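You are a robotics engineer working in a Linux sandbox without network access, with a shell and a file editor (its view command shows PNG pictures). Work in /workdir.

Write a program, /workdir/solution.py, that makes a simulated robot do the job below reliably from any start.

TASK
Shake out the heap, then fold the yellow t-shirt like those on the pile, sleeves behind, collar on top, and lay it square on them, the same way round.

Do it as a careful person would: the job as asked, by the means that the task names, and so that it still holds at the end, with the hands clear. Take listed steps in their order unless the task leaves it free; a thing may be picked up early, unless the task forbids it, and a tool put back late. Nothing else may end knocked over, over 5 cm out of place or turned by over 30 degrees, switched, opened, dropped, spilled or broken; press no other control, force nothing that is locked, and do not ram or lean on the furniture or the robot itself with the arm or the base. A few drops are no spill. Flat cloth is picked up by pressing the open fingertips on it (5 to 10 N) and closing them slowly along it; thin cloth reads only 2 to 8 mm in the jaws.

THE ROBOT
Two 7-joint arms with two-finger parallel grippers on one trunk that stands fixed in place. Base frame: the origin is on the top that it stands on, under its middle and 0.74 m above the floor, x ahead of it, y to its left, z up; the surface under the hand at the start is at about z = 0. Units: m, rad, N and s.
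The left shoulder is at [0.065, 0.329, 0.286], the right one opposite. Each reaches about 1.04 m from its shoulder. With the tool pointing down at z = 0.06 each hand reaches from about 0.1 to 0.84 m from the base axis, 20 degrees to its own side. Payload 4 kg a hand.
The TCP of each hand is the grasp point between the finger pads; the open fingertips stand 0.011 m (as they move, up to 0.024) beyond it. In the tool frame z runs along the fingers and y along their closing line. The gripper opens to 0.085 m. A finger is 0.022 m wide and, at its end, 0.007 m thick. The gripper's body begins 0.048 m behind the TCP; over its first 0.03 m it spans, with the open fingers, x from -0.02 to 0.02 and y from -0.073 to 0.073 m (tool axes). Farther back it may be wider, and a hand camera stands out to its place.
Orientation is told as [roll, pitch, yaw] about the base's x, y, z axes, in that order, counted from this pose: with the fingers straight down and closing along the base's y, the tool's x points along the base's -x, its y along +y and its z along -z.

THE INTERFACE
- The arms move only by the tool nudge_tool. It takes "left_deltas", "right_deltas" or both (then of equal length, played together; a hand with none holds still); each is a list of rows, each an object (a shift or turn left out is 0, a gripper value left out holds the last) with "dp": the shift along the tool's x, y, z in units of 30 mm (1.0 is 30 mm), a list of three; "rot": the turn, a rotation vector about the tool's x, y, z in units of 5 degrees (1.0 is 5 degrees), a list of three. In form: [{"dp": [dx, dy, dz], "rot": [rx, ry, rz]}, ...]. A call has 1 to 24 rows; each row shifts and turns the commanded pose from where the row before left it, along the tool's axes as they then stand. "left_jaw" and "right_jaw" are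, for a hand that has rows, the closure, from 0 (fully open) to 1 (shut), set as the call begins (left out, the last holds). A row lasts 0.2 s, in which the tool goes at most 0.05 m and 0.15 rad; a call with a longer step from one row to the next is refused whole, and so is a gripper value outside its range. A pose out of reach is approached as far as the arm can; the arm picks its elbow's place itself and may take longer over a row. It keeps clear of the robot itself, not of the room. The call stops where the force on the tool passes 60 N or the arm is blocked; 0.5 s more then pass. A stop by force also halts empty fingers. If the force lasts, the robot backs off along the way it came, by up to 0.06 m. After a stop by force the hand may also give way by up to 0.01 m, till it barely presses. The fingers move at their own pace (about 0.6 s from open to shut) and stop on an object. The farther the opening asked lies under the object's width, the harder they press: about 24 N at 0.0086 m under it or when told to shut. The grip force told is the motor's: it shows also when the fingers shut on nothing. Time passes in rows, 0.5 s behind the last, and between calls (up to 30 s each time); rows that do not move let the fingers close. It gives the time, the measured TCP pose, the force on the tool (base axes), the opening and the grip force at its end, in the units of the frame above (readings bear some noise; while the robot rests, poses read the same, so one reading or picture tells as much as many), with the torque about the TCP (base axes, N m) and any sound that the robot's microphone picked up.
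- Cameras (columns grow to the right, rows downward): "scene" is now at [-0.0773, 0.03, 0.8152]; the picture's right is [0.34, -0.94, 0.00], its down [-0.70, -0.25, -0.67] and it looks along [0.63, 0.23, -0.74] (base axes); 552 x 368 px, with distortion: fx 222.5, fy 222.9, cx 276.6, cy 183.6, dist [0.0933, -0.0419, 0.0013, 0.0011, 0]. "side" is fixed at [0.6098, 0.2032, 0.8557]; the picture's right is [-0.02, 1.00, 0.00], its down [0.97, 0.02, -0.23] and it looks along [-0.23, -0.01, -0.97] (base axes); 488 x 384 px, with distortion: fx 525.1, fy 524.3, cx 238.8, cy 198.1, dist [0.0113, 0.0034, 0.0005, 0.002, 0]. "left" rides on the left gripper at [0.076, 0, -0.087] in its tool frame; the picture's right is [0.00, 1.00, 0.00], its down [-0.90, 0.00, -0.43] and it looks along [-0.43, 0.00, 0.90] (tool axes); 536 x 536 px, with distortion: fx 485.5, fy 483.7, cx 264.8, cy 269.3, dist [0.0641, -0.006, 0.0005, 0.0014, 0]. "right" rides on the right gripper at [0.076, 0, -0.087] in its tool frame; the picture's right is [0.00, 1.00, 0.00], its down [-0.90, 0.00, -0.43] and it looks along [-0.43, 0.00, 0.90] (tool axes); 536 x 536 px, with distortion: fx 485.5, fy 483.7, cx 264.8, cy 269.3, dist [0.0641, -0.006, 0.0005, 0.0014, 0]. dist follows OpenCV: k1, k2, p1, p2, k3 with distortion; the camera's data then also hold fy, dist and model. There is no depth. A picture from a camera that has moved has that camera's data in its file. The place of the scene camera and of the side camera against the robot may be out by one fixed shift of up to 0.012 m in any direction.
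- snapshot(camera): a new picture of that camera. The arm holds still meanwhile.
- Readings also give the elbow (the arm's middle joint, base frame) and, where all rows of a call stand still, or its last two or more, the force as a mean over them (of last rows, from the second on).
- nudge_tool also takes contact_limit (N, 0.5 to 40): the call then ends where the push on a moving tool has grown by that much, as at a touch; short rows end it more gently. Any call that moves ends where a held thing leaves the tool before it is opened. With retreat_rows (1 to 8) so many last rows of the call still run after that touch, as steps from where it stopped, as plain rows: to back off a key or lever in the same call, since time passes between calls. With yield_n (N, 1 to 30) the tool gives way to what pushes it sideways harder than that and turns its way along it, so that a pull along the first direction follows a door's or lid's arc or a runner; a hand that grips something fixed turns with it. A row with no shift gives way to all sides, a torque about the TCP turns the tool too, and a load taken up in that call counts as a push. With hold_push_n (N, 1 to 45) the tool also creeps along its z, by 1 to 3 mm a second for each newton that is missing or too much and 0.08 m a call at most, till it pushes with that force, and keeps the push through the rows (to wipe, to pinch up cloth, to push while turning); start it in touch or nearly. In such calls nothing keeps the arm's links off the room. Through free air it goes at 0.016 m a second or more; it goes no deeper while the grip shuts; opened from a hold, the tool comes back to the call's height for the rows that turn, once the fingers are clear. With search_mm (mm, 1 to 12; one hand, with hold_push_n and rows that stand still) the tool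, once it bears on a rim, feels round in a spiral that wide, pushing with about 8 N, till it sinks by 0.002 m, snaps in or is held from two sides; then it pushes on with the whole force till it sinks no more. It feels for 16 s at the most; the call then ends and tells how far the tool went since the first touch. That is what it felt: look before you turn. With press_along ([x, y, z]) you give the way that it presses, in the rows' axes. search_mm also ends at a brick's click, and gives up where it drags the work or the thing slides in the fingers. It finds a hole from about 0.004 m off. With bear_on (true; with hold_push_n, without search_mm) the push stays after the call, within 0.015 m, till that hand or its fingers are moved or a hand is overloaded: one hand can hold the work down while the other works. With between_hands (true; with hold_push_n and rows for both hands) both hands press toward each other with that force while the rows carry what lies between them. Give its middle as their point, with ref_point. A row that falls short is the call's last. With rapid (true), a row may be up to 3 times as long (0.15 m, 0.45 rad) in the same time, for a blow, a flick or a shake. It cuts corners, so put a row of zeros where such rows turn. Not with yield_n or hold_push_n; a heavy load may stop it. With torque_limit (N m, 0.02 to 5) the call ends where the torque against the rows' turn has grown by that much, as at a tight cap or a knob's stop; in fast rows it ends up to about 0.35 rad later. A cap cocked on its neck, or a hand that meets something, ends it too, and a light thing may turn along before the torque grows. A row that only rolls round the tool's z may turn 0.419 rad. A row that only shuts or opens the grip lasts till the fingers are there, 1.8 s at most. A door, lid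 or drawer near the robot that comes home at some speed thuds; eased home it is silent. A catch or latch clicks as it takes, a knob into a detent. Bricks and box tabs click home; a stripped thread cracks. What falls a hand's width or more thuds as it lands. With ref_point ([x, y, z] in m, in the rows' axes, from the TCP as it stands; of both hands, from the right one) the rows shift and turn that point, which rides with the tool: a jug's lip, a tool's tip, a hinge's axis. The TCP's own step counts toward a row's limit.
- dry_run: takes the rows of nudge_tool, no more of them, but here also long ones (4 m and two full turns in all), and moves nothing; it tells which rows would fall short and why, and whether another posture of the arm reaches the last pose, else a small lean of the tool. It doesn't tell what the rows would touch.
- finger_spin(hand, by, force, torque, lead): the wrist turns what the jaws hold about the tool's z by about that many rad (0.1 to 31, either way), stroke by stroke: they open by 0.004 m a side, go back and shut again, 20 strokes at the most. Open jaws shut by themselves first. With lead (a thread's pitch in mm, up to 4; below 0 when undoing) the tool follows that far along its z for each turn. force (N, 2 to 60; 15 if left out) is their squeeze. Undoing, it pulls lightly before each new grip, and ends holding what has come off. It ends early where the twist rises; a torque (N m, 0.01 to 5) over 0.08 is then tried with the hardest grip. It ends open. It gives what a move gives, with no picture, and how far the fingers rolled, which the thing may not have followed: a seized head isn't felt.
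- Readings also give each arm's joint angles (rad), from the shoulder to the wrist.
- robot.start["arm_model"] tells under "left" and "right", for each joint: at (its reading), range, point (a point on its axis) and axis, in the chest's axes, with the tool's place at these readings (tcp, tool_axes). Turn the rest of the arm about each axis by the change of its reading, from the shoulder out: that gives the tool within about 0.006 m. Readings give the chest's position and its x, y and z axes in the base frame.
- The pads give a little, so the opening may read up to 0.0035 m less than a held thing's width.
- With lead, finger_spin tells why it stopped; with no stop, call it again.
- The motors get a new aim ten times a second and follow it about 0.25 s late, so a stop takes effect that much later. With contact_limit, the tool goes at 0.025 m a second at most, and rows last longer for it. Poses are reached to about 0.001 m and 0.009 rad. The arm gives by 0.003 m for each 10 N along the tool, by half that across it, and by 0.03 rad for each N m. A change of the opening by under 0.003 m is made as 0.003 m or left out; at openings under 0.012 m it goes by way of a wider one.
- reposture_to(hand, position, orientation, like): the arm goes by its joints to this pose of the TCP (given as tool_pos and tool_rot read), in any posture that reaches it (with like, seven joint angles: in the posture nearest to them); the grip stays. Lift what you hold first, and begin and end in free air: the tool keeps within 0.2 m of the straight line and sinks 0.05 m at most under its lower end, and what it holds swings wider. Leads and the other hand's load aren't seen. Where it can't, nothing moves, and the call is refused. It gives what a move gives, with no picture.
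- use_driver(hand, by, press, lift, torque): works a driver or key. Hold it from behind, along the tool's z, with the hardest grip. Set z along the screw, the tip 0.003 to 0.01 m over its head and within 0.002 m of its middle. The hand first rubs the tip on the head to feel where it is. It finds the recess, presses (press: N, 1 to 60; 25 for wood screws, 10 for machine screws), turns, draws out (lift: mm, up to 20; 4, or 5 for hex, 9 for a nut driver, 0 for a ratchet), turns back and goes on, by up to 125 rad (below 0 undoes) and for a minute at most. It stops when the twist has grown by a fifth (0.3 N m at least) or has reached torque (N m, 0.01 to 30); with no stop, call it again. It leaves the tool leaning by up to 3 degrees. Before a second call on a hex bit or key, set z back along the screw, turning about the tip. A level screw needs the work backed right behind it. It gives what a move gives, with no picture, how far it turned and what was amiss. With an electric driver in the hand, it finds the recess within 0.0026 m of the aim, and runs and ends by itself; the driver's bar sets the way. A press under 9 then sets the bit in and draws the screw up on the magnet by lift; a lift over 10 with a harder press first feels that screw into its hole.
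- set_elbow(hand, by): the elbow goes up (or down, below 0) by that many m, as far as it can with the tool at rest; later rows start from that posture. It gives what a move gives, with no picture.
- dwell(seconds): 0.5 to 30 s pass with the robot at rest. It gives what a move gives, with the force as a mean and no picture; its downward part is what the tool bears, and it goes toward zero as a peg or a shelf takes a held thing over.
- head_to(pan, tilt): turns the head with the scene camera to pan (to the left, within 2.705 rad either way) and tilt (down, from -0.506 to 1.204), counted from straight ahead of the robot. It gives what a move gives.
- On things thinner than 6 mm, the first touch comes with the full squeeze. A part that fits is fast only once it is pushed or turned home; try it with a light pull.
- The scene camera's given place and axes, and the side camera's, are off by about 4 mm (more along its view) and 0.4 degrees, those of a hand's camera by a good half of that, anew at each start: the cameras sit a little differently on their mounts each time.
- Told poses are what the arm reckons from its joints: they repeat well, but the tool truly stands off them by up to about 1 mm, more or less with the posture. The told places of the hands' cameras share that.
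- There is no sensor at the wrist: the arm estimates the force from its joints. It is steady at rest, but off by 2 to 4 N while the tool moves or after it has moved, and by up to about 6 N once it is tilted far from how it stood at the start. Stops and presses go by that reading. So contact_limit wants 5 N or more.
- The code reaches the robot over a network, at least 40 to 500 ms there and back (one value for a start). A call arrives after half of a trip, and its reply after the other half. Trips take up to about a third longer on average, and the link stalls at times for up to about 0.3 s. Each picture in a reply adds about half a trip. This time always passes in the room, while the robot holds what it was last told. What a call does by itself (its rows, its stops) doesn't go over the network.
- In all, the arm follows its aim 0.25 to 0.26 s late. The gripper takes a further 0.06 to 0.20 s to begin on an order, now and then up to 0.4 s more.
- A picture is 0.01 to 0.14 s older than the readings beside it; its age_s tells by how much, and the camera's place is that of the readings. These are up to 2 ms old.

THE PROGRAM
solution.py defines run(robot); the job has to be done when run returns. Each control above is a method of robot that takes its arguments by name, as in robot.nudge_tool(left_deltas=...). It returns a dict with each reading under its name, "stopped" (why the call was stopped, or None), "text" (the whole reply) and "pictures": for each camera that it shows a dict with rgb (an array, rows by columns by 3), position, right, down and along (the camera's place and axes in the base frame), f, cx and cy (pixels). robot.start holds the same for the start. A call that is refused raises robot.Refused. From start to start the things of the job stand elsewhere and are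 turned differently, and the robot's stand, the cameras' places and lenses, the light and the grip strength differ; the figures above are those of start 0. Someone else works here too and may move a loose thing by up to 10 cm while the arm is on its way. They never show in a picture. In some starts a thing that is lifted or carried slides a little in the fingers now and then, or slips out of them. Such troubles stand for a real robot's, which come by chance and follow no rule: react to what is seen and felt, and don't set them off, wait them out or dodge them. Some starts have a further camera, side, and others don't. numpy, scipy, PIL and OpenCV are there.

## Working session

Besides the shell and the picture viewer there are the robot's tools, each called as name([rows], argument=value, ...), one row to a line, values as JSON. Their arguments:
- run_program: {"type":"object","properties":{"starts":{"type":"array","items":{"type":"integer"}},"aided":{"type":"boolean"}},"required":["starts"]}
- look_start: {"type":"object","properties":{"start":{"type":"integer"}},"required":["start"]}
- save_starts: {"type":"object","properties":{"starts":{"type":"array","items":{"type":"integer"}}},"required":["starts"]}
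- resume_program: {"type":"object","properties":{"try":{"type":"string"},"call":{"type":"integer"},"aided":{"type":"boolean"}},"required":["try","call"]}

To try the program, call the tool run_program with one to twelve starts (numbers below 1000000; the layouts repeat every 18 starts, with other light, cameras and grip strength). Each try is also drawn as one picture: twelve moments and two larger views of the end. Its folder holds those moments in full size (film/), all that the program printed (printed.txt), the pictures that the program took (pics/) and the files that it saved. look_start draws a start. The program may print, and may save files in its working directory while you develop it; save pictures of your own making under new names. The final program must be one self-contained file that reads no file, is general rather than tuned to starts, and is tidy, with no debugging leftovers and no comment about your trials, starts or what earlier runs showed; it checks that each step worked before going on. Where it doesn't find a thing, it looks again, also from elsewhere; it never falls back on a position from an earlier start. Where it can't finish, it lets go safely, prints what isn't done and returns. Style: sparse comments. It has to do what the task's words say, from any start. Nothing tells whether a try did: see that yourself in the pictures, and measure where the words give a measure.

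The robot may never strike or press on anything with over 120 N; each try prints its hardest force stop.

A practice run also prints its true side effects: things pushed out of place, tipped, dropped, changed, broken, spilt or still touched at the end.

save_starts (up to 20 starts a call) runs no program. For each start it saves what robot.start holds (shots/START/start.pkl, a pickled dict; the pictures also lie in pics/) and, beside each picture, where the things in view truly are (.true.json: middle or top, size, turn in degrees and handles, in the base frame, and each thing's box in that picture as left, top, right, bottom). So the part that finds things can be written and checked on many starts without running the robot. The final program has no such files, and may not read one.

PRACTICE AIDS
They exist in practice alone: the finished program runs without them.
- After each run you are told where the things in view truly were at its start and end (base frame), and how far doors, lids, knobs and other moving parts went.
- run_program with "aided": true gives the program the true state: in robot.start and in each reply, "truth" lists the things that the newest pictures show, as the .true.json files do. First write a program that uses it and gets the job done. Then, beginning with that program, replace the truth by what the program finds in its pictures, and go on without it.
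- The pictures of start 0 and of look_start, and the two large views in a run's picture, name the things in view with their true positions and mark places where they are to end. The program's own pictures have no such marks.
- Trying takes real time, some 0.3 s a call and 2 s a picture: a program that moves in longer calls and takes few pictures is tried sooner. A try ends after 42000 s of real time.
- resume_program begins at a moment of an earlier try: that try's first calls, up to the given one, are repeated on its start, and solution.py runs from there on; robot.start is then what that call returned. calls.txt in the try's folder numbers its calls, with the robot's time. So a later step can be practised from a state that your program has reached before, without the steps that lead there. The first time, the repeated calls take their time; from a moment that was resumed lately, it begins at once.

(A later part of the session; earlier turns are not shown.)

View /workdir/dev/v/a.png

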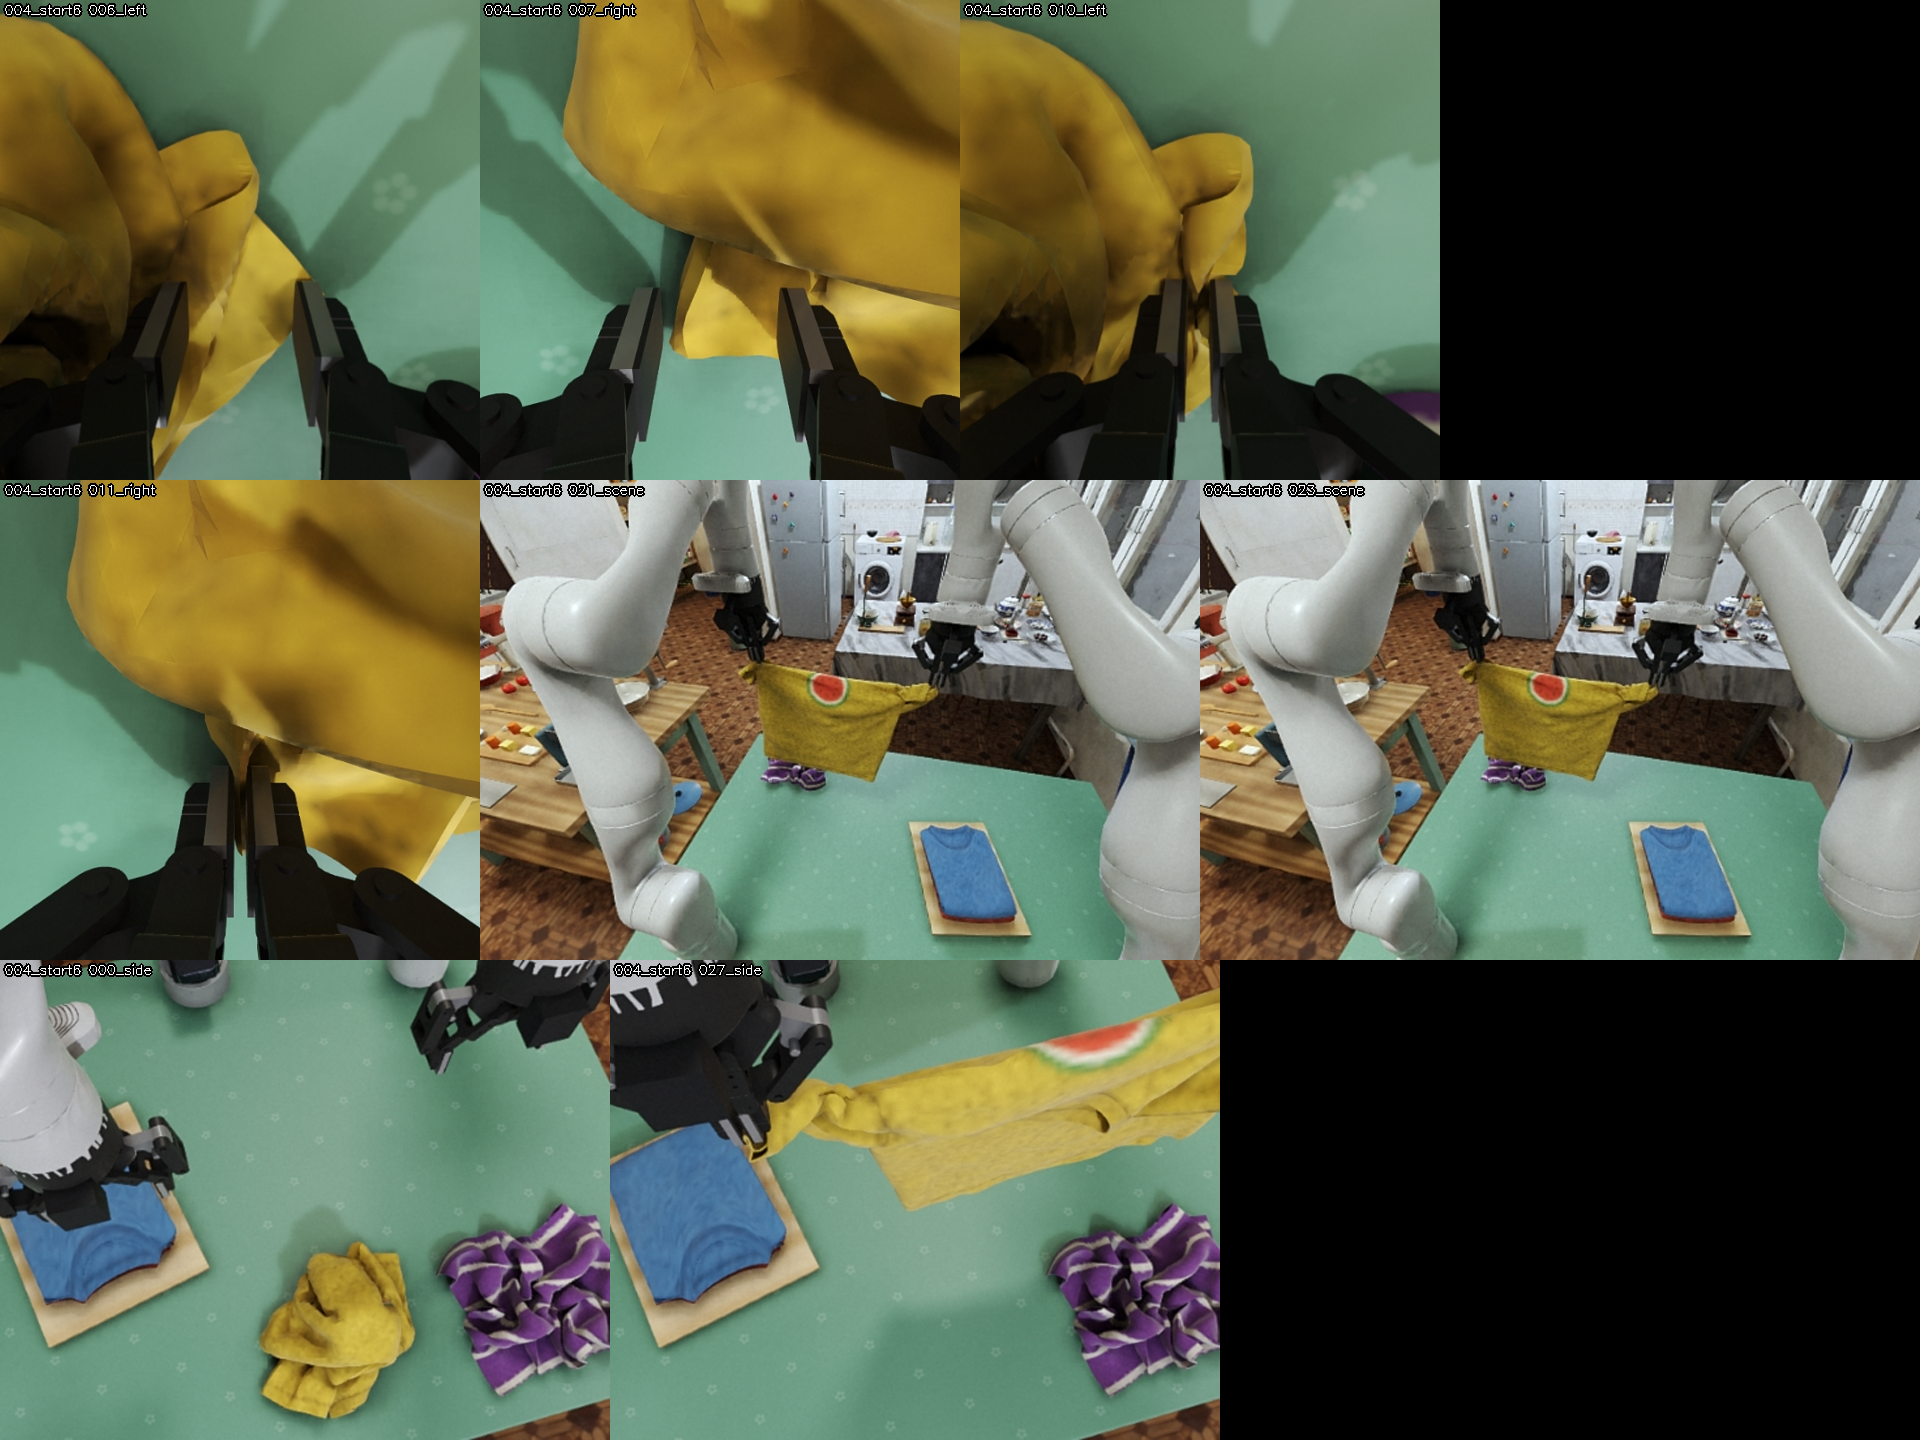

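```bash
cd /workdir; cat > dev/lib.py <<'E'
import math, time, os
import cv2
import numpy as np
from scipy.spatial.transform import Rotation as Rot

HANDS = ('left', 'right')
SIDE = {'left': 1.0, 'right': -1.0}
DOWN = np.diag([-1.0, 1.0, -1.0])
UP = np.array([0.0, 0.0, 1.0])
UPPER, FORE, HAND = 0.421, 0.314, 0.309
SHOULDER = {h: np.array([0.06, 0.33 * SIDE[h], 0.286]) for h in HANDS}
rad = math.radians
norm = np.linalg.norm
def V(*a): return np.array(a, float)
def unit(v): return np.asarray(v, float) / max(norm(v), 1e-9)
def heading(a): return V(math.cos(a), math.sin(a))
def bearing(v): return math.atan2(v[1], v[0])
def perp(v): return V(-v[1], v[0])
def wrap(a): return (a + math.pi) % (2 * math.pi) - math.pi
def rotvec(R): return Rot.from_matrix(R).as_rotvec()
def rotmat(v): return Rot.from_rotvec(v).as_matrix()

def pose(xy, z, yaw, lean=(0.0, 0.0)):
    return V(xy[0], xy[1], z, yaw, lean[0], lean[1])
def axes(q):
    c, s = math.cos(q[3]), math.sin(q[3])
    return rotmat([q[5], -q[4], 0.0]) @ np.array([[-c, -s, 0], [-s, c, 0], [0, 0, -1.0]])
def pointing(q):
    a = math.hypot(q[4], q[5])
    k = math.sin(a) / a if a > 1e-6 else 1.0
    return V(q[4] * k, q[5] * k, -math.cos(a))
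def posture(h, q):
    z = pointing(q)
    wrist = q[:3] - HAND * z
    d = wrist - SHOULDER[h]
    span = norm(d)
    e = d / span
    c = min(span, UPPER + FORE - 1e-3)
    a = min(UPPER, (UPPER ** 2 - FORE ** 2 + c * c) / (2 * c))
    elbow = SHOULDER[h] + a * e + math.sqrt(UPPER ** 2 - a * a) * unit(UP - e * e[2])
    bend = math.acos(np.clip(unit(wrist - elbow) @ z, -1, 1))
    return elbow, wrist, span, bend
def roll_joint(h, q):
    return math.pi - SIDE[h] * (q[3] - bearing(q[:2] - SHOULDER[h][:2]))
def ease(h, q):
    q = q.copy()
    out = unit(q[:2] - SHOULDER[h][:2])
    for _ in range(40):
        _, _, span, bend = posture(h, q)
        if span < 0.705 and bend < 1.8: break
        q[4:] += 0.03 * out
    return q

class Rig:
    def __init__(s, robot):
        s.robot = robot; s.last = robot.start; s.t0=time.time()
    def measured(s, h):
        return np.array(s.last[h + '_tool_pos']), Rot.from_euler('xyz', s.last[h + '_tool_rot']).as_matrix() @ DOWN
    def pose(s, h):
        p, R = s.measured(h)
        z = R[:, 2]
        lean = unit(z[:2]) * math.acos(np.clip(-z[2], -1, 1))
        flat = rotmat([lean[1], -lean[0], 0.0]).T @ R
        q = pose(p, p[2], bearing(-flat[:2, 0]), lean)
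        q[3] += 2 * math.pi * SIDE[h] * round((roll_joint(h, q) - s.last[h + '_joint angles'][6]) / (2 * math.pi))
        return q
    def log(s, tag=''):
        l = s.last
        known=('time','left_','right_','chest','head pan','left joints allow','right joints allow')
        extra=[x for x in l['text'].split('\n') if not x.startswith(known)]
        print(f"[{l['time']:.1f}|{time.time()-s.t0:.0f}] {tag}", 'STOP '+str(l['stopped']) if l['stopped'] else '', *extra)
        for h in HANDS:
            q=s.pose(h)
            print(f"      {h[0]} {l[h+'_tool_pos']} yaw{math.degrees(q[3]):.0f} lean{np.degrees(q[4:]).round().astype(int).tolist()} F{l[h+'_force']} w{l[h+'_grip_width']} g{l[h+'_finger_force']} q{np.round(l[h+'_joint angles'],2).tolist()}", flush=True)
    def truth(s):
        for t in s.last.get('truth') or []:
            if 'yellow' in t['name']: print('   truth', {k:v for k,v in t.items() if k not in('name','corners','box')}, flush=True)
    def play(s, tracks, jaws=None, tag='', **kw):
        n = max(len(t) for t in tracks.values())
        for i in range(0, n, 24):
            args = dict(kw)
            for h, t in tracks.items():
                t = (t + [t[-1]] * n)[i:min(i + 24, n)]
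                p, R = s.measured(h); rows = []
                for q in t:
                    S = axes(q)
                    rows.append({'dp': (R.T @ (q[:3] - p) / 0.03).tolist(), 'rot': (rotvec(R.T @ S) / rad(5)).tolist()})
                    p, R = q[:3], S
                args[h + '_deltas'] = rows
                if jaws and h in jaws: args[h + '_jaw'] = 1-jaws[h]/0.085
            s.last = s.robot.nudge_tool(**args)
            s.log(tag)
            if s.last['stopped']: break
        return s.last
    def tracks(s, ways, step=0.045, turn=0.135):
        cur = {h: s.pose(h) for h in ways}; out = {h: [] for h in ways}
        for k in range(max(len(w) for w in ways.values())):
            nxt = {h: w[min(k, len(w) - 1)] for h, w in ways.items()}
            n = max(1, *[math.ceil(max(norm(nxt[h][:3] - cur[h][:3]) / step, norm(nxt[h][3:] - cur[h][3:]) / turn)-1e-6) for h in ways])
            for h in ways:
                out[h] += [cur[h] + (nxt[h] - cur[h]) * i / n for i in range(1, n + 1)]
            cur = nxt
        return out
    def go(s, left=None, right=None, step=0.045, turn=0.135, **kw):
        ways = {h: (w if isinstance(w, list) else [w]) for h, w in (('left', left), ('right', right)) if w is not None}
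        return s.play(s.tracks(ways, step, turn), **kw)
    def jaw(s, n=1, tag='jaw', **kw):
        j = {h: kw.pop(h) for h in HANDS if h in kw}
        args = dict(kw)
        for h, v in j.items():
            args[h + '_deltas'] = [{'dp': [0, 0, 0]}] * n
            if v is not None: args[h + '_jaw'] = 1-v/0.085
        s.last = s.robot.nudge_tool(**args); s.log(tag)
    def snap(s, cam):
        r = s.robot.snapshot(camera=cam)
        if r.get('truth'): s.last = dict(s.last, truth=r['truth'])
        return r['pictures'][cam]
    def head(s, pan, tilt):
        s.last = s.robot.head_to(pan=pan, tilt=tilt)
    def dwell(s,t):
        s.last = s.robot.dwell(seconds=t); s.log('dwell')
E
cat > dev/e.py <<'E'
def run(robot):
    g=Rig(robot); g.log()
    S=int(os.getcwd().split('start')[-1].split('_')[0])
    if S==15:
        P=V(0.3,0.25)
        g.go(left=pose(P,0.1,rad(180)),right=pose((0.4,-0.3),0.3,rad(-180)),rapid=True,step=0.1,turn=0.4,tag='rapid')
        for w in (0.085,0.03):
            g.go(left=pose(P,0.04,rad(180)),jaws={'left':w})
            z0={0.085:0.013,0.03:0.025}[w]
            for z in (z0,z0-0.002,z0-0.004,z0-0.006):
                g.go(left=pose(P,z,rad(180)),tag=f'z{z:.3f}')
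            g.jaw(left=None,n=2,tag='still'); g.jaw(left=None,n=2,tag='still')
            g.jaw(left=0,n=1,tag='shut')
            g.jaw(left=None,n=2,tag='still')
            g.go(left=pose(P,0.06,rad(180)),tag='up')
        g.go(left=pose(P,0.04,rad(180)),jaws={'left':0.03})
        g.go(left=pose(P,0.018,rad(180)),tag='onego')
        g.go(left=pose(P,0.04,rad(180)),tag='up')
        g.go(left=pose(P,0.01,rad(180)),contact_limit=6,tag='contact')
        g.go(left=pose(P+V(0,0.01),0.019,rad(180)),step=0.004,jaws={'left':0},tag='shut moving')
        g.go(left=pose(P,0.1,rad(180)),tag='up')
        L=ease('left',pose((0.45,0.3),0.52,rad(180))); R=ease('right',pose((0.45,-0.1),0.52,rad(-180)))
        g.go(left=L,right=R,tag='high')
        o=[V(.1,0,.05,0,0,0),V(-.04,0,0,0,0,0)]*2+[np.zeros(6)]
        g.go(left=[L+a for a in o],right=[R+a for a in o],rapid=True,step=0.149,tag='shake')
        for x in (0.65,0.2):
            L=ease('left',pose((x,0.3),0.52,rad(180))); R=ease('right',pose((x,-0.1),0.52,rad(-180)))
            g.go(left=L,right=R,tag=f'high {x}')
            g.snap('scene')
    else:
        yl,yr=(rad(270),rad(-270)) if S==33 else (rad(180),rad(-180))
        g.go(left=pose((0.35,0.2),0.2,yl),right=pose((0.35,-0.0),0.2,yr),tag='pair')
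        for c,d,z in (((0.35,0.1),0.08,0.1),((0.35,0.1),0.06,0.1),((0.2,0.1),0.09,0.05),((0.15,0.1),0.09,0.05),((0.1,0.1),0.09,0.05),((0.3,0.25),0.09,0.1),((0.3,0.38),0.09,0.1),((0.3,0.1),0.09,0.15),((0.45,-0.3),0.09,0.15),((0.25,-0.3),0.09,0.15),((0.15,-0.1),0.09,0.15),((0.15,-0.1),0.09,0.45)):
            L=ease('left',pose((c[0],c[1]+d),z,yl)); R=ease('right',pose((c[0],c[1]-d),z,yr))
            g.go(left=L,right=R,tag=f'to {L[:3]} {R[:3]}')
        g.snap('scene')
E
cat dev/lib.py dev/e.py > solution.py
```

```text
(no output)
```

run_program(starts=[15,33,51])

```text
start 15: the program ran to its end; ended at 52 s after 33 calls; force stops 1, the hardest at 60 N; side effects: none; picture: runs/005_start15/film.png
truly, at the start (base frame, m): yellow t-shirt middle [0.576, 0.07, 0.032], its own corners (two of the hem, then the upper outer ends) [[0.498, 0.061, 0.001], [0.569, 0.073, 0.001], [0.631, -0.025, 0.001], [0.517, 0.144, 0.001]], the middle of its top edge [0.662, 0.052, 0.005], 21% lying open; purple towel middle [0.598, 0.323, 0.016], its own corners [[0.53, 0.197, 0.001], [0.693, 0.219, 0.012], [0.653, 0.426, 0.001], [0.509, 0.428, 0.001]], 29% lying open; folded blue t-shirt middle [0.37, -0.275, 0.041], turned -65.0 degrees; folded red t-shirt middle [0.373, -0.282, 0.02], turned -66.0 degrees; washing board middle [0.371, -0.277, 0.005], turned -66.0 degrees
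truly, at the end (base frame, m): yellow t-shirt middle [0.576, 0.07, 0.032], its own corners (two of the hem, then the upper outer ends) [[0.498, 0.061, 0.001], [0.569, 0.073, 0.001], [0.631, -0.025, 0.001], [0.517, 0.144, 0.001]], the middle of its top edge [0.662, 0.052, 0.005], 21% lying open
sked; the commanded pose now lies on the row's line, as far along as the tool got
      l [0.3001, 0.2498, 0.0237] yaw180 lean[0, 0] F[-2.3, -0.8, -0.1] w0.03 g0.1 q[0.45, 0.55, 0.18, 2.49, -0.7, 0.14, 0.4]
      r [0.4002, -0.2997, 0.2991] yaw-180 lean[0, 0] F[-0.4, 0.1, 0.1] w0.0853 g0.0 q[1.21, 0.21, 1.35, 1.81, -0.21, 1.29, 0.2]
[36.4|113] shut moving  stops so far: 1, the hardest at 60 N
      l [0.3002, 0.2571, 0.0238] yaw180 lean[0, -1] F[-2.6, -9.1, 15.3] w0.0 g23.3 q[0.39, 0.54, 0.15, 2.5, -0.7, 0.13, 0.42]
      r [0.4001, -0.2997, 0.2991] yaw-180 lean[0, 0] F[-0.3, -0.1, 0.2] w0.0853 g0.1 q[1.21, 0.21, 1.35, 1.81, -0.21, 1.29, 0.2]
[37.7|117] up  stops so far: 1, the hardest at 60 N
      l [0.2997, 0.2528, 0.095] yaw180 lean[0, 0] F[-0.2, -0.5, 1.5] w0.0 g22.6 q[0.77, 0.31, 0.56, 2.44, -0.36, 0.47, 0.1]
      r [0.4002, -0.2997, 0.2991] yaw-180 lean[0, 0] F[-0.2, -0.1, 0.1] w0.0853 g0.2 q[1.21, 0.21, 1.35, 1.81, -0.21, 1.29, 0.2]
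[40.7|125] high  stops so far: 1, the hardest at 60 N
      l [0.4513, 0.2967, 0.5198] yaw180 lean[10, 0] F[-1.1, -0.1, -0.7] w0.0 g22.5 q[0.76, 0.13, 0.84, 1.08, -0.12, 1.8, 0.03]
      r [0.4492, -0.0991, 0.5196] yaw-180 lean[10, 6] F[0.0, -0.9, -0.4] w0.0853 g0.0 q[1.24, 0.36, 1.27, 0.94, -0.47, 1.86, -0.21]
[45.6|138] shake  left hand out of reach, approached as far as the arm can: row 1 (row 1: joint 6 at its end (1 is at the shoulder); short by 0.023 m and 0.0 rad) right hand out of reach, approached as far as the arm can: row 1 (row 1: joint 6 at its end (1 is at the shoulder); short by 0.042 m and 0.0 rad) stops so far: 1, the hardest at 60 N
      l [0.5293, 0.2996, 0.5597] yaw180 lean[10, -1] F[-0.5, 0.6, 0.1] w0.0 g22.6 q[0.19, 0.41, 0.36, 0.51, -0.2, 2.06, 0.02]
      r [0.5129, -0.1006, 0.5511] yaw-180 lean[10, 6] F[0.2, -0.1, -0.4] w0.0853 g0.1 q[0.59, 0.5, 0.47, 0.4, -0.32, 2.06, -0.38]
[47.3|142] high 0.65  stops so far: 1, the hardest at 60 N
      l [0.6508, 0.3008, 0.5206] yaw180 lean[22, -1] F[-1.6, 0.0, 0.7] w0.0 g22.7 q[0.17, 0.49, 0.35, 0.59, -0.22, 1.69, 0.03]
      r [0.65, -0.1003, 0.5207] yaw-180 lean[27, 11] F[1.8, -1.6, 1.2] w0.0853 g0.2 q[0.55, 0.5, 0.46, 0.65, -0.3, 1.52, -0.26]
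[51.7|154] high 0.2  stops so far: 1, the hardest at 60 N
      l [0.2002, 0.2993, 0.5164] yaw180 lean[21, -4] F[-2.1, -0.8, 0.4] w0.0 g22.4 q[0.33, -0.58, 0.01, 1.59, 0.05, 1.77, -0.3]
      r [0.2005, -0.0993, 0.5165] yaw-180 lean[6, 9] F[0.1, 0.2, 1.1] w0.0853 g0.0 q[1.14, -0.19, 0.08, 1.36, 0.03, 1.78, -1.05]

start 33: the program ran to its end; ended at 33 s after 15 calls; force stops 0; side effects: none; picture: runs/005_start33/film.png
truly, at the start (base frame, m): yellow t-shirt middle [0.576, 0.07, 0.032], its own corners (two of the hem, then the upper outer ends) [[0.498, 0.061, 0.001], [0.569, 0.073, 0.001], [0.631, -0.025, 0.001], [0.517, 0.144, 0.001]], the middle of its top edge [0.662, 0.052, 0.005], 21% lying open; folded blue t-shirt middle [0.37, -0.275, 0.041], turned -65.0 degrees; folded red t-shirt middle [0.373, -0.282, 0.02], turned -66.0 degrees; purple towel middle [0.598, 0.323, 0.016], its own corners [[0.53, 0.197, 0.001], [0.693, 0.219, 0.012], [0.653, 0.426, 0.001], [0.509, 0.428, 0.001]], 29% lying open; washing board middle [0.371, -0.277, 0.005], turned -66.0 degrees
truly, at the end (base frame, m): yellow t-shirt middle [0.576, 0.07, 0.032], its own corners (two of the hem, then the upper outer ends) [[0.498, 0.061, 0.001], [0.569, 0.073, 0.001], [0.631, -0.025, 0.001], [0.517, 0.144, 0.001]], the middle of its top edge [0.662, 0.052, 0.005], 21% lying open
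] F[0.5, -1.8, 2.6] w0.0853 g0.0 q[0.49, 0.4, -0.28, 2.53, 0.45, 0.25, -2.75]
      r [0.1507, 0.01, 0.05] yaw-270 lean[0, 0] F[1.1, 0.0, -0.9] w0.0853 g0.0 q[1.4, 0.55, 0.12, 2.16, -0.15, 0.44, -2.73]
[16.8|53] to [0.3  0.34 0.1 ] [0.3  0.16 0.1 ] 
      l [0.2996, 0.3404, 0.1] yaw270 lean[0, 0] F[-0.6, -1.7, 0.6] w0.0853 g0.0 q[-0.87, 0.47, -1.06, 2.42, 0.75, 0.61, -2.37]
      r [0.2996, 0.1602, 0.0998] yaw-270 lean[0, 0] F[1.1, 1.3, -2.0] w0.0853 g0.0 q[1.2, 0.76, 0.15, 1.43, -0.13, 0.96, -2.59]
[18.8|59] to [0.3  0.47 0.1 ] [0.3  0.29 0.1 ] 
      l [0.2999, 0.469, 0.1] yaw270 lean[0, 0] F[0.4, -0.2, 1.0] w0.0853 g0.0 q[-1.32, 0.57, -1.09, 2.31, 0.81, 0.72, -1.94]
      r [0.3005, 0.2898, 0.1014] yaw-270 lean[0, 0] F[0.5, -0.2, -0.9] w0.0853 g0.0 q[1.26, 1.04, 0.17, 0.82, -0.15, 1.29, -2.7]
[21.5|68] to [0.3  0.19 0.15] [0.3  0.01 0.15] 
      l [0.2999, 0.1916, 0.1509] yaw270 lean[0, 0] F[1.0, -0.2, 0.9] w0.0853 g0.0 q[-0.39, 0.4, -1.15, 2.24, 0.51, 0.8, -2.67]
      r [0.3, 0.0096, 0.148] yaw-270 lean[0, 0] F[0.0, -0.5, -0.9] w0.0853 g0.1 q[1.07, 0.44, 0.17, 1.86, -0.11, 0.85, -2.41]
[24.9|77] to [ 0.45 -0.21  0.15] [ 0.45 -0.39  0.15] 
      l [0.4495, -0.2109, 0.1518] yaw270 lean[0, 0] F[-0.5, -0.6, 2.5] w0.0853 g0.0 q[0.78, 1.07, -0.59, 0.71, 0.52, 1.46, -2.72]
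      r [0.4492, -0.3885, 0.15] yaw-270 lean[0, 0] F[0.3, 0.2, -0.5] w0.0853 g0.2 q[0.09, 0.4, 0.32, 1.93, -0.17, 0.83, -1.25]
[27.1|84] to [ 0.25 -0.21  0.15] [ 0.25 -0.39  0.15] 
      l [0.25, -0.21, 0.148] yaw270 lean[0, 0] F[1.9, -1.3, 1.8] w0.0853 g0.0 q[1.07, 0.78, -0.32, 1.25, 0.25, 1.15, -2.97]
      r [0.2515, -0.3907, 0.1499] yaw-270 lean[0, 0] F[1.3, -0.4, -0.6] w0.0853 g0.1 q[0.07, 0.0, 0.39, 2.47, -0.0, 0.66, -1.25]
[30.9|95] to [ 0.15 -0.01  0.15] [ 0.15 -0.19  0.15]  right hand out of reach, approached as far as the arm can: row 2 (row 2: joint 4 at its end (1 is at the shoulder); short by 0.012 m and 0.0 rad)
      l [0.2102, -0.1295, 0.1493] yaw270 lean[0, 0] F[0.4, -0.8, 0.7] w0.0853 g0.1 q[1.21, 0.57, -0.07, 1.62, 0.04, 0.96, -2.86]
      r [0.2167, -0.3208, 0.1514] yaw-270 lean[0, 0] F[1.6, 0.1, -2.4] w0.0853 g0.1 q[-1.48, -0.33, -1.14, 2.53, -0.42, 0.8, -0.91]
[33.3|103] to [ 0.15 -0.01  0.45] [ 0.15 -0.19  0.45] 
      l [0.149, -0.0097, 0.4512] yaw270 lean[0, 0] F[0.8, -2.0, 1.2] w0.0853 g0.0 q[1.24, 0.1, -0.09, 1.29, 0.01, 1.75, -2.9]
      r [0.1498, -0.1899, 0.4493] yaw-270 lean[1, 1] F[0.6, 0.3, -1.3] w0.0853 g0.1 q[-0.8, -0.67, -0.52, 1.66, -0.38, 2.05, -1.37]

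start 51: the program ran to its end; ended at 36 s after 14 calls; force stops 0; side effects: none; picture: runs/005_start51/film.png
truly, at the start (base frame, m): yellow t-shirt middle [0.576, 0.07, 0.032], its own corners (two of the hem, then the upper outer ends) [[0.498, 0.061, 0.001], [0.569, 0.073, 0.001], [0.631, -0.025, 0.001], [0.517, 0.144, 0.001]], the middle of its top edge [0.662, 0.052, 0.005], 21% lying open; folded blue t-shirt middle [0.37, -0.275, 0.041], turned -65.0 degrees; folded red t-shirt middle [0.373, -0.282, 0.02], turned -66.0 degrees; washing board middle [0.371, -0.277, 0.005], turned -66.0 degrees; purple towel middle [0.598, 0.323, 0.016], its own corners [[0.53, 0.197, 0.001], [0.693, 0.219, 0.012], [0.653, 0.426, 0.001], [0.509, 0.428, 0.001]], 29% lying open
truly, at the end (base frame, m): yellow t-shirt middle [0.576, 0.07, 0.032], its own corners (two of the hem, then the upper outer ends) [[0.498, 0.061, 0.001], [0.569, 0.073, 0.001], [0.631, -0.025, 0.001], [0.517, 0.144, 0.001]], the middle of its top edge [0.662, 0.052, 0.005], 21% lying open
.0851 g0.1 q[0.48, 0.41, -0.34, 2.53, 0.57, 0.26, -1.34]
      r [0.1499, 0.015, 0.0513] yaw-180 lean[0, 0] F[-1.0, 0.8, 1.3] w0.0851 g0.1 q[1.35, 0.55, 0.05, 2.14, -0.05, 0.45, -1.26]
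[16.3|52] to [0.3  0.34 0.1 ] [0.3  0.16 0.1 ] 
      l [0.2999, 0.3396, 0.1007] yaw180 lean[0, 0] F[0.4, -1.0, -0.3] w0.0851 g0.1 q[-0.98, 0.69, -1.37, 2.42, 0.99, 0.85, -1.11]
      r [0.2995, 0.1606, 0.0995] yaw-180 lean[0, 0] F[-1.2, 0.6, -1.1] w0.0851 g0.1 q[1.14, 0.76, 0.05, 1.43, -0.04, 0.96, -1.09]
[18.5|58] to [0.3  0.47 0.1 ] [0.3  0.29 0.1 ] 
      l [0.2999, 0.47, 0.0991] yaw180 lean[0, 0] F[0.2, -1.0, -1.3] w0.0851 g0.1 q[-1.44, 0.83, -1.4, 2.31, 1.04, 1.0, -0.64]
      r [0.3011, 0.2897, 0.1007] yaw-180 lean[0, 0] F[-1.8, -0.3, -0.7] w0.0851 g0.0 q[1.22, 1.04, 0.06, 0.82, -0.06, 1.28, -1.17]
[21.5|67] to [0.3  0.19 0.15] [0.3  0.01 0.15] 
      l [0.3009, 0.1911, 0.1501] yaw180 lean[0, 0] F[0.5, 1.1, -0.8] w0.0851 g0.1 q[-0.48, 0.56, -1.38, 2.24, 0.71, 0.92, -1.35]
      r [0.3009, 0.0097, 0.1497] yaw-180 lean[0, 0] F[-1.7, 0.7, -1.3] w0.0851 g0.0 q[0.99, 0.44, 0.05, 1.85, -0.03, 0.85, -0.92]
[25.1|78] to [ 0.45 -0.21  0.15] [ 0.45 -0.39  0.15] 
      l [0.45, -0.2105, 0.1502] yaw180 lean[0, 0] F[-1.5, 0.6, -2.3] w0.0851 g0.0 q[0.71, 1.15, -0.94, 0.7, 0.83, 1.55, -1.25]
      r [0.4483, -0.3898, 0.1498] yaw-180 lean[0, 0] F[-1.5, 2.3, -0.5] w0.0851 g0.1 q[-0.01, 0.4, 0.19, 1.93, -0.1, 0.82, 0.26]
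[27.6|87] to [ 0.25 -0.21  0.15] [ 0.25 -0.39  0.15] 
      l [0.2506, -0.2093, 0.1494] yaw180 lean[0, 0] F[0.3, 0.4, -1.4] w0.0851 g0.0 q[0.79, 0.97, -0.99, 1.23, 0.78, 1.33, -1.73]
      r [0.251, -0.3904, 0.1499] yaw-180 lean[0, 0] F[-1.0, 1.0, 0.6] w0.0851 g0.0 q[-0.08, 0.01, 0.24, 2.47, -0.0, 0.66, 0.32]
[33.0|100] to [ 0.15 -0.01  0.15] [ 0.15 -0.19  0.15]  right hand out of reach, approached as far as the arm can: row 2 (row 2: joint 4 at its end (1 is at the shoulder); short by 0.012 m and 0.0 rad)
      l [0.2094, -0.1309, 0.1495] yaw180 lean[0, 0] F[1.1, 1.7, -1.1] w0.0851 g0.0 q[0.68, 0.82, -1.04, 1.59, 0.75, 1.18, -1.87]
      r [0.2173, -0.3201, 0.151] yaw-180 lean[0, 0] F[0.1, 0.2, 1.4] w0.0851 g0.0 q[-1.46, -0.33, -1.14, 2.53, -0.42, 0.8, 0.65]
[35.5|107] to [ 0.15 -0.01  0.45] [ 0.15 -0.19  0.45] 
      l [0.1486, -0.0098, 0.4501] yaw180 lean[0, 0] F[0.0, -0.9, -0.5] w0.0851 g0.0 q[0.36, 0.33, -1.4, 1.27, 0.33, 1.8, -1.68]
      r [0.1501, -0.1895, 0.4498] yaw-180 lean[1, 1] F[0.3, 1.4, -0.1] w0.0851 g0.1 q[-0.75, -0.65, -0.52, 1.66, -0.37, 2.03, 0.14]
```

```bash
cd /workdir; grep -v "^      r" runs/005_start15/printed.txt | head -62 | cut -c1-260 | sed 's/ q\[.*//' | paste - - ; head -24 runs/005_start33/printed.txt | cut -c1-300;  grep '^\[' runs/005_start51/printed.txt | head -8| cut -c1-300
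```

```text
[0.0|0]  	      l [0.403, 0.2204, 0.2767] yaw0 lean[0, 0] F[0.0, 0.0, 0.0] w0.0853 g0.0
[3.3|10] rapid 	      l [0.3006, 0.25, 0.0997] yaw180 lean[0, 0] F[-0.6, 0.9, 0.8] w0.0853 g0.1
[4.6|13]  	      l [0.2993, 0.2499, 0.0406] yaw180 lean[0, 0] F[1.1, 1.7, 0.2] w0.0853 g0.0
[5.8|16] z0.013 	      l [0.2996, 0.2496, 0.0127] yaw180 lean[0, 0] F[-0.6, -0.2, 0.9] w0.0853 g0.1
[6.8|20] z0.011 	      l [0.3008, 0.2505, 0.011] yaw180 lean[0, 0] F[-2.1, 0.1, 1.9] w0.0853 g0.0
[7.9|24] z0.009 	      l [0.3003, 0.2499, 0.0109] yaw180 lean[0, 0] F[0.4, 0.1, 6.7] w0.0856 g0.5
[8.9|27] z0.007 	      l [0.3003, 0.25, 0.0108] yaw180 lean[0, 0] F[0.9, 0.2, 17.5] w0.0856 g0.1
[10.2|31] still 	      l [0.3003, 0.25, 0.0108] yaw180 lean[0, 0] F[1.0, 0.3, 17.8] w0.0856 g0.4
[11.5|35] still 	      l [0.3003, 0.25, 0.0108] yaw180 lean[0, 0] F[0.8, 0.1, 17.7] w0.0856 g0.1
[12.9|40] shut 	      l [0.3003, 0.2515, 0.0149] yaw180 lean[0, 0] F[-0.8, 5.9, 39.8] w0.074 g25.2
[14.2|45] still 	      l [0.3001, 0.2515, 0.0181] yaw180 lean[0, 0] F[-0.2, 5.8, 42.4] w0.0632 g22.6
[15.4|49] up STOP stopped in row 1 (left hand): the held thing left the tool; the commanded pose is now the measured one stopped in row 1 (left hand): the held thing left the tool; the commanded pose is now the measured one	      l [0.2993, 0.2484, 0.0457] yaw180 lean[0, 0] F[-0.7, 0.2, -0.5] w0.0 g22.1
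[17.0|54]  	      l [0.2995, 0.2505, 0.0403] yaw180 lean[0, 0] F[0.1, 1.8, -0.6] w0.03 g0.2
[18.1|58] z0.025 	      l [0.2998, 0.2493, 0.0242] yaw180 lean[0, 0] F[-1.2, 1.1, 1.7] w0.03 g0.0
[19.1|61] z0.023 	      l [0.3001, 0.2503, 0.0239] yaw180 lean[0, 0] F[-0.5, 1.6, 0.6] w0.03 g0.1
[20.3|64] z0.021 	      l [0.3007, 0.2504, 0.0236] yaw180 lean[0, 0] F[-0.6, 1.0, 9.8] w0.03 g0.7
[22.2|70] z0.019 	      l [0.3009, 0.2499, 0.0233] yaw180 lean[0, 0] F[-2.2, 2.0, 28.9] w0.0313 g11.1
[23.4|74] still 	      l [0.3008, 0.2499, 0.0238] yaw180 lean[0, 0] F[-0.8, 1.0, 27.2] w0.0275 g2.7
[24.7|79] still 	      l [0.3008, 0.2499, 0.0238] yaw180 lean[0, 0] F[-0.8, 1.3, 26.9] w0.0275 g2.0
[26.6|85] shut 	      l [0.3013, 0.2495, 0.0239] yaw180 lean[0, 0] F[-1.1, 0.7, 27.1] w0.0 g21.7
[27.9|89] still 	      l [0.3013, 0.2495, 0.0239] yaw180 lean[0, 0] F[-1.5, 0.8, 27.2] w0.0 g21.0
[29.1|94] up STOP stopped in row 1 (left hand): the held thing left the tool; the commanded pose is now the measured one stopped in row 1 (left hand): the held thing left the tool; the commanded pose is now the measured one	      l [0.2987, 0.2495, 0.0518] yaw180 lean[0, 0] F[-0.3, 2.4, 0.3] w0.0 g21.5
[30.6|98]  	      l [0.2995, 0.2496, 0.0403] yaw180 lean[0, 0] F[-0.9, 2.9, 0.3] w0.03 g0.0
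[31.9|101] onego STOP stopped in row 1 (left hand): the force on the tool passed its limit at 60 N (the readings are from after the stop); the commanded pose is now the measured one stops so far: 1, the hardest at 60 N stopped in row 1 (left hand): the force o	      l [0.3012, 0.2495, 0.0237] yaw180 lean[0, 0] F[0.0, 1.6, 2.5] w0.03 g0.0
[33.0|104] up  stops so far: 1, the hardest at 60 N	      l [0.2993, 0.2498, 0.0399] yaw180 lean[0, 0] F[0.0, 1.2, 0.5] w0.03 g0.0
[34.9|110] contact STOP stopped in row 1 (left hand): the force on the tool changed by as much as was asked; the commanded pose now lies on the row's line, as far along as the tool got stops so far: 1, the hardest at 60 N stopped in row 1 (left hand): the forc	      l [0.3001, 0.2498, 0.0237] yaw180 lean[0, 0] F[-2.3, -0.8, -0.1] w0.03 g0.1
[36.4|113] shut moving  stops so far: 1, the hardest at 60 N	      l [0.3002, 0.2571, 0.0238] yaw180 lean[0, -1] F[-2.6, -9.1, 15.3] w0.0 g23.3
[37.7|117] up  stops so far: 1, the hardest at 60 N	      l [0.2997, 0.2528, 0.095] yaw180 lean[0, 0] F[-0.2, -0.5, 1.5] w0.0 g22.6
[40.7|125] high  stops so far: 1, the hardest at 60 N	      l [0.4513, 0.2967, 0.5198] yaw180 lean[10, 0] F[-1.1, -0.1, -0.7] w0.0 g22.5
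[45.6|138] shake  left hand out of reach, approached as far as the arm can: row 1 (row 1: joint 6 at its end (1 is at the shoulder); short by 0.023 m and 0.0 rad) right hand out of reach, approached as far as the arm can: row 1 (row 1: joint 6 at its end (1 is	      l [0.5293, 0.2996, 0.5597] yaw180 lean[10, -1] F[-0.5, 0.6, 0.1] w0.0 g22.6
[47.3|142] high 0.65  stops so far: 1, the hardest at 60 N	      l [0.6508, 0.3008, 0.5206] yaw180 lean[22, -1] F[-1.6, 0.0, 0.7] w0.0 g22.7
[0.0|0]  
      l [0.414, 0.1996, 0.2662] yaw0 lean[0, 0] F[0.0, 0.0, 0.0] w0.0853 g0.2 q[-0.17, 0.27, -0.66, 1.74, 0.18, 1.18, 2.6]
      r [0.4915, -0.2335, 0.3155] yaw-0 lean[0, 0] F[0.0, 0.0, 0.0] w0.0853 g0.0 q[-0.46, 0.56, -1.17, 1.42, 0.51, 1.5, 2.46]
[5.4|14] pair 
      l [0.3702, 0.2004, 0.2207] yaw185 lean[0, 0] F[0.4, -1.2, 2.0] w0.0853 g0.0 q[0.25, 0.18, -0.16, 1.97, 0.03, 1.0, -0.52]
      r [0.394, -0.0731, 0.236] yaw-185 lean[0, 0] F[-0.7, -0.9, -0.6] w0.0853 g0.1 q[0.38, 0.36, -0.37, 1.68, 0.14, 1.13, -0.88]
[8.1|23] pair 
      l [0.3496, 0.1992, 0.1997] yaw270 lean[0, 0] F[0.9, -1.1, 1.7] w0.0853 g0.0 q[0.44, 0.17, 0.03, 2.06, -0.0, 0.92, -1.99]
      r [0.3501, 0.0001, 0.2] yaw-270 lean[0, 0] F[1.3, 0.5, -0.8] w0.0853 g0.1 q[0.79, 0.42, -0.08, 1.69, 0.04, 1.04, -2.46]
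[9.4|27] to [0.35 0.18 0.1 ] [0.35 0.02 0.1 ] 
      l [0.3503, 0.1803, 0.0998] yaw270 lean[0, 0] F[0.6, -1.6, 1.7] w0.0853 g0.0 q[0.48, 0.39, 0.01, 2.19, -0.02, 0.56, -2.02]
      r [0.3498, 0.0202, 0.1005] yaw-270 lean[0, 0] F[2.2, 0.8, -0.4] w0.0853 g0.1 q[0.84, 0.6, -0.06, 1.77, 0.05, 0.78, -2.49]
[10.2|30] to [0.35 0.16 0.1 ] [0.35 0.04 0.1 ] 
      l [0.3494, 0.1605, 0.1001] yaw270 lean[0, 0] F[0.5, -1.1, 2.2] w0.0853 g0.1 q[0.55, 0.4, 0.02, 2.16, -0.01, 0.58, -2.09]
      r [0.35, 0.0402, 0.0998] yaw-270 lean[0, 0] F[0.8, 0.5, -1.3] w0.0853 g0.0 q[0.85, 0.62, -0.08, 1.72, 0.07, 0.8, -2.53]
[12.4|37] to [0.2  0.19 0.05] [0.2  0.01 0.05]  left hand out of reach, approached as far as the arm can: row 4 (row 4: joint 4 at its end (1 is at the shoulder); short by 0.035 m and 0.0 rad)
      l [0.2335, 0.1827, 0.0608] yaw270 lean[0, 0] F[1.0, -1.9, 2.9] w0.0853 g0.1 q[0.59, 0.39, -0.15, 2.53, 0.25, 0.24, -2.54]
      r [0.2007, 0.0089, 0.0499] yaw-270 lean[0, 0] F[0.9, -0.1, -1.2] w0.0853 g0.1 q[1.19, 0.57, 0.02, 2.11, -0.02, 0.46, -2.73]
[13.5|41] to [0.15 0.19 0.05] [0.15 0.01 0.05]  left hand out of reach, approached as far as the arm can: row 1 (row 1: joint 4 at its end (1 is at the shoulder); short by 0.041 m and 0.0 rad)
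      l [0.2325, 0.1828, 0.0608] yaw270 lean[0, 0] F[0.8, -1.9, 2.5] w0.0853 g0.1 q[0.54, 0.39, -0.21, 2.53, 0.35, 0.24, -2.65]
      r [0.1747, 0.0107, 0.0503] yaw-270 lean[0, 0] F[2.5, -0.1, -1.8] w0.0853 g0.0 q[1.3, 0.56, 0.07, 2.14, -0.09, 0.45, -2.73]
[14.5|45] to [0.1  0.19 0.05] [0.1  0.01 0.05]  left hand out of reach, approached as far as the arm can: row 1 (row 1: joint 4 at its end (1 is at the shoulder); short by 0.043 m and 0.0 rad)
      l [0.2315, 0.183, 0.0605] yaw270 lean[0, 0] F[0.5, -1.8, 2.6] w0.0853 g0.0 q[0.49, 0.4, -0.28, 2.53, 0.45, 0.25, -2.75]
      r [0.1507, 0.01, 0.05] yaw-270 lean[0, 0] F[1.1, 0.0, -0.9] w0.0853 g0.0 q[1.4, 0.55, 0.12, 2.16, -0.15, 0.44, -2.73]
[0.0|0]  
[5.5|15] pair 
[7.1|21] to [0.35 0.18 0.1 ] [0.35 0.02 0.1 ] 
[8.2|25] to [0.35 0.16 0.1 ] [0.35 0.04 0.1 ] 
[10.5|33] to [0.2  0.19 0.05] [0.2  0.01 0.05]  left hand out of reach, approached as far as the arm can: row 4 (row 4: joint 4 at its end (1 is at the shoulder); short by 0.029 m and 0.0 rad)
[11.8|37] to [0.15 0.19 0.05] [0.15 0.01 0.05]  left hand out of reach, approached as far as the arm can: row 1 (row 1: joint 4 at its end (1 is at the shoulder); short by 0.039 m and 0.0 rad)
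[13.0|41] to [0.1  0.19 0.05] [0.1  0.01 0.05]  left hand out of reach, approached as far as the arm can: row 1 (row 1: joint 4 at its end (1 is at the shoulder); short by 0.042 m and 0.0 rad)
[16.3|52] to [0.3  0.34 0.1 ] [0.3  0.16 0.1 ] 
```

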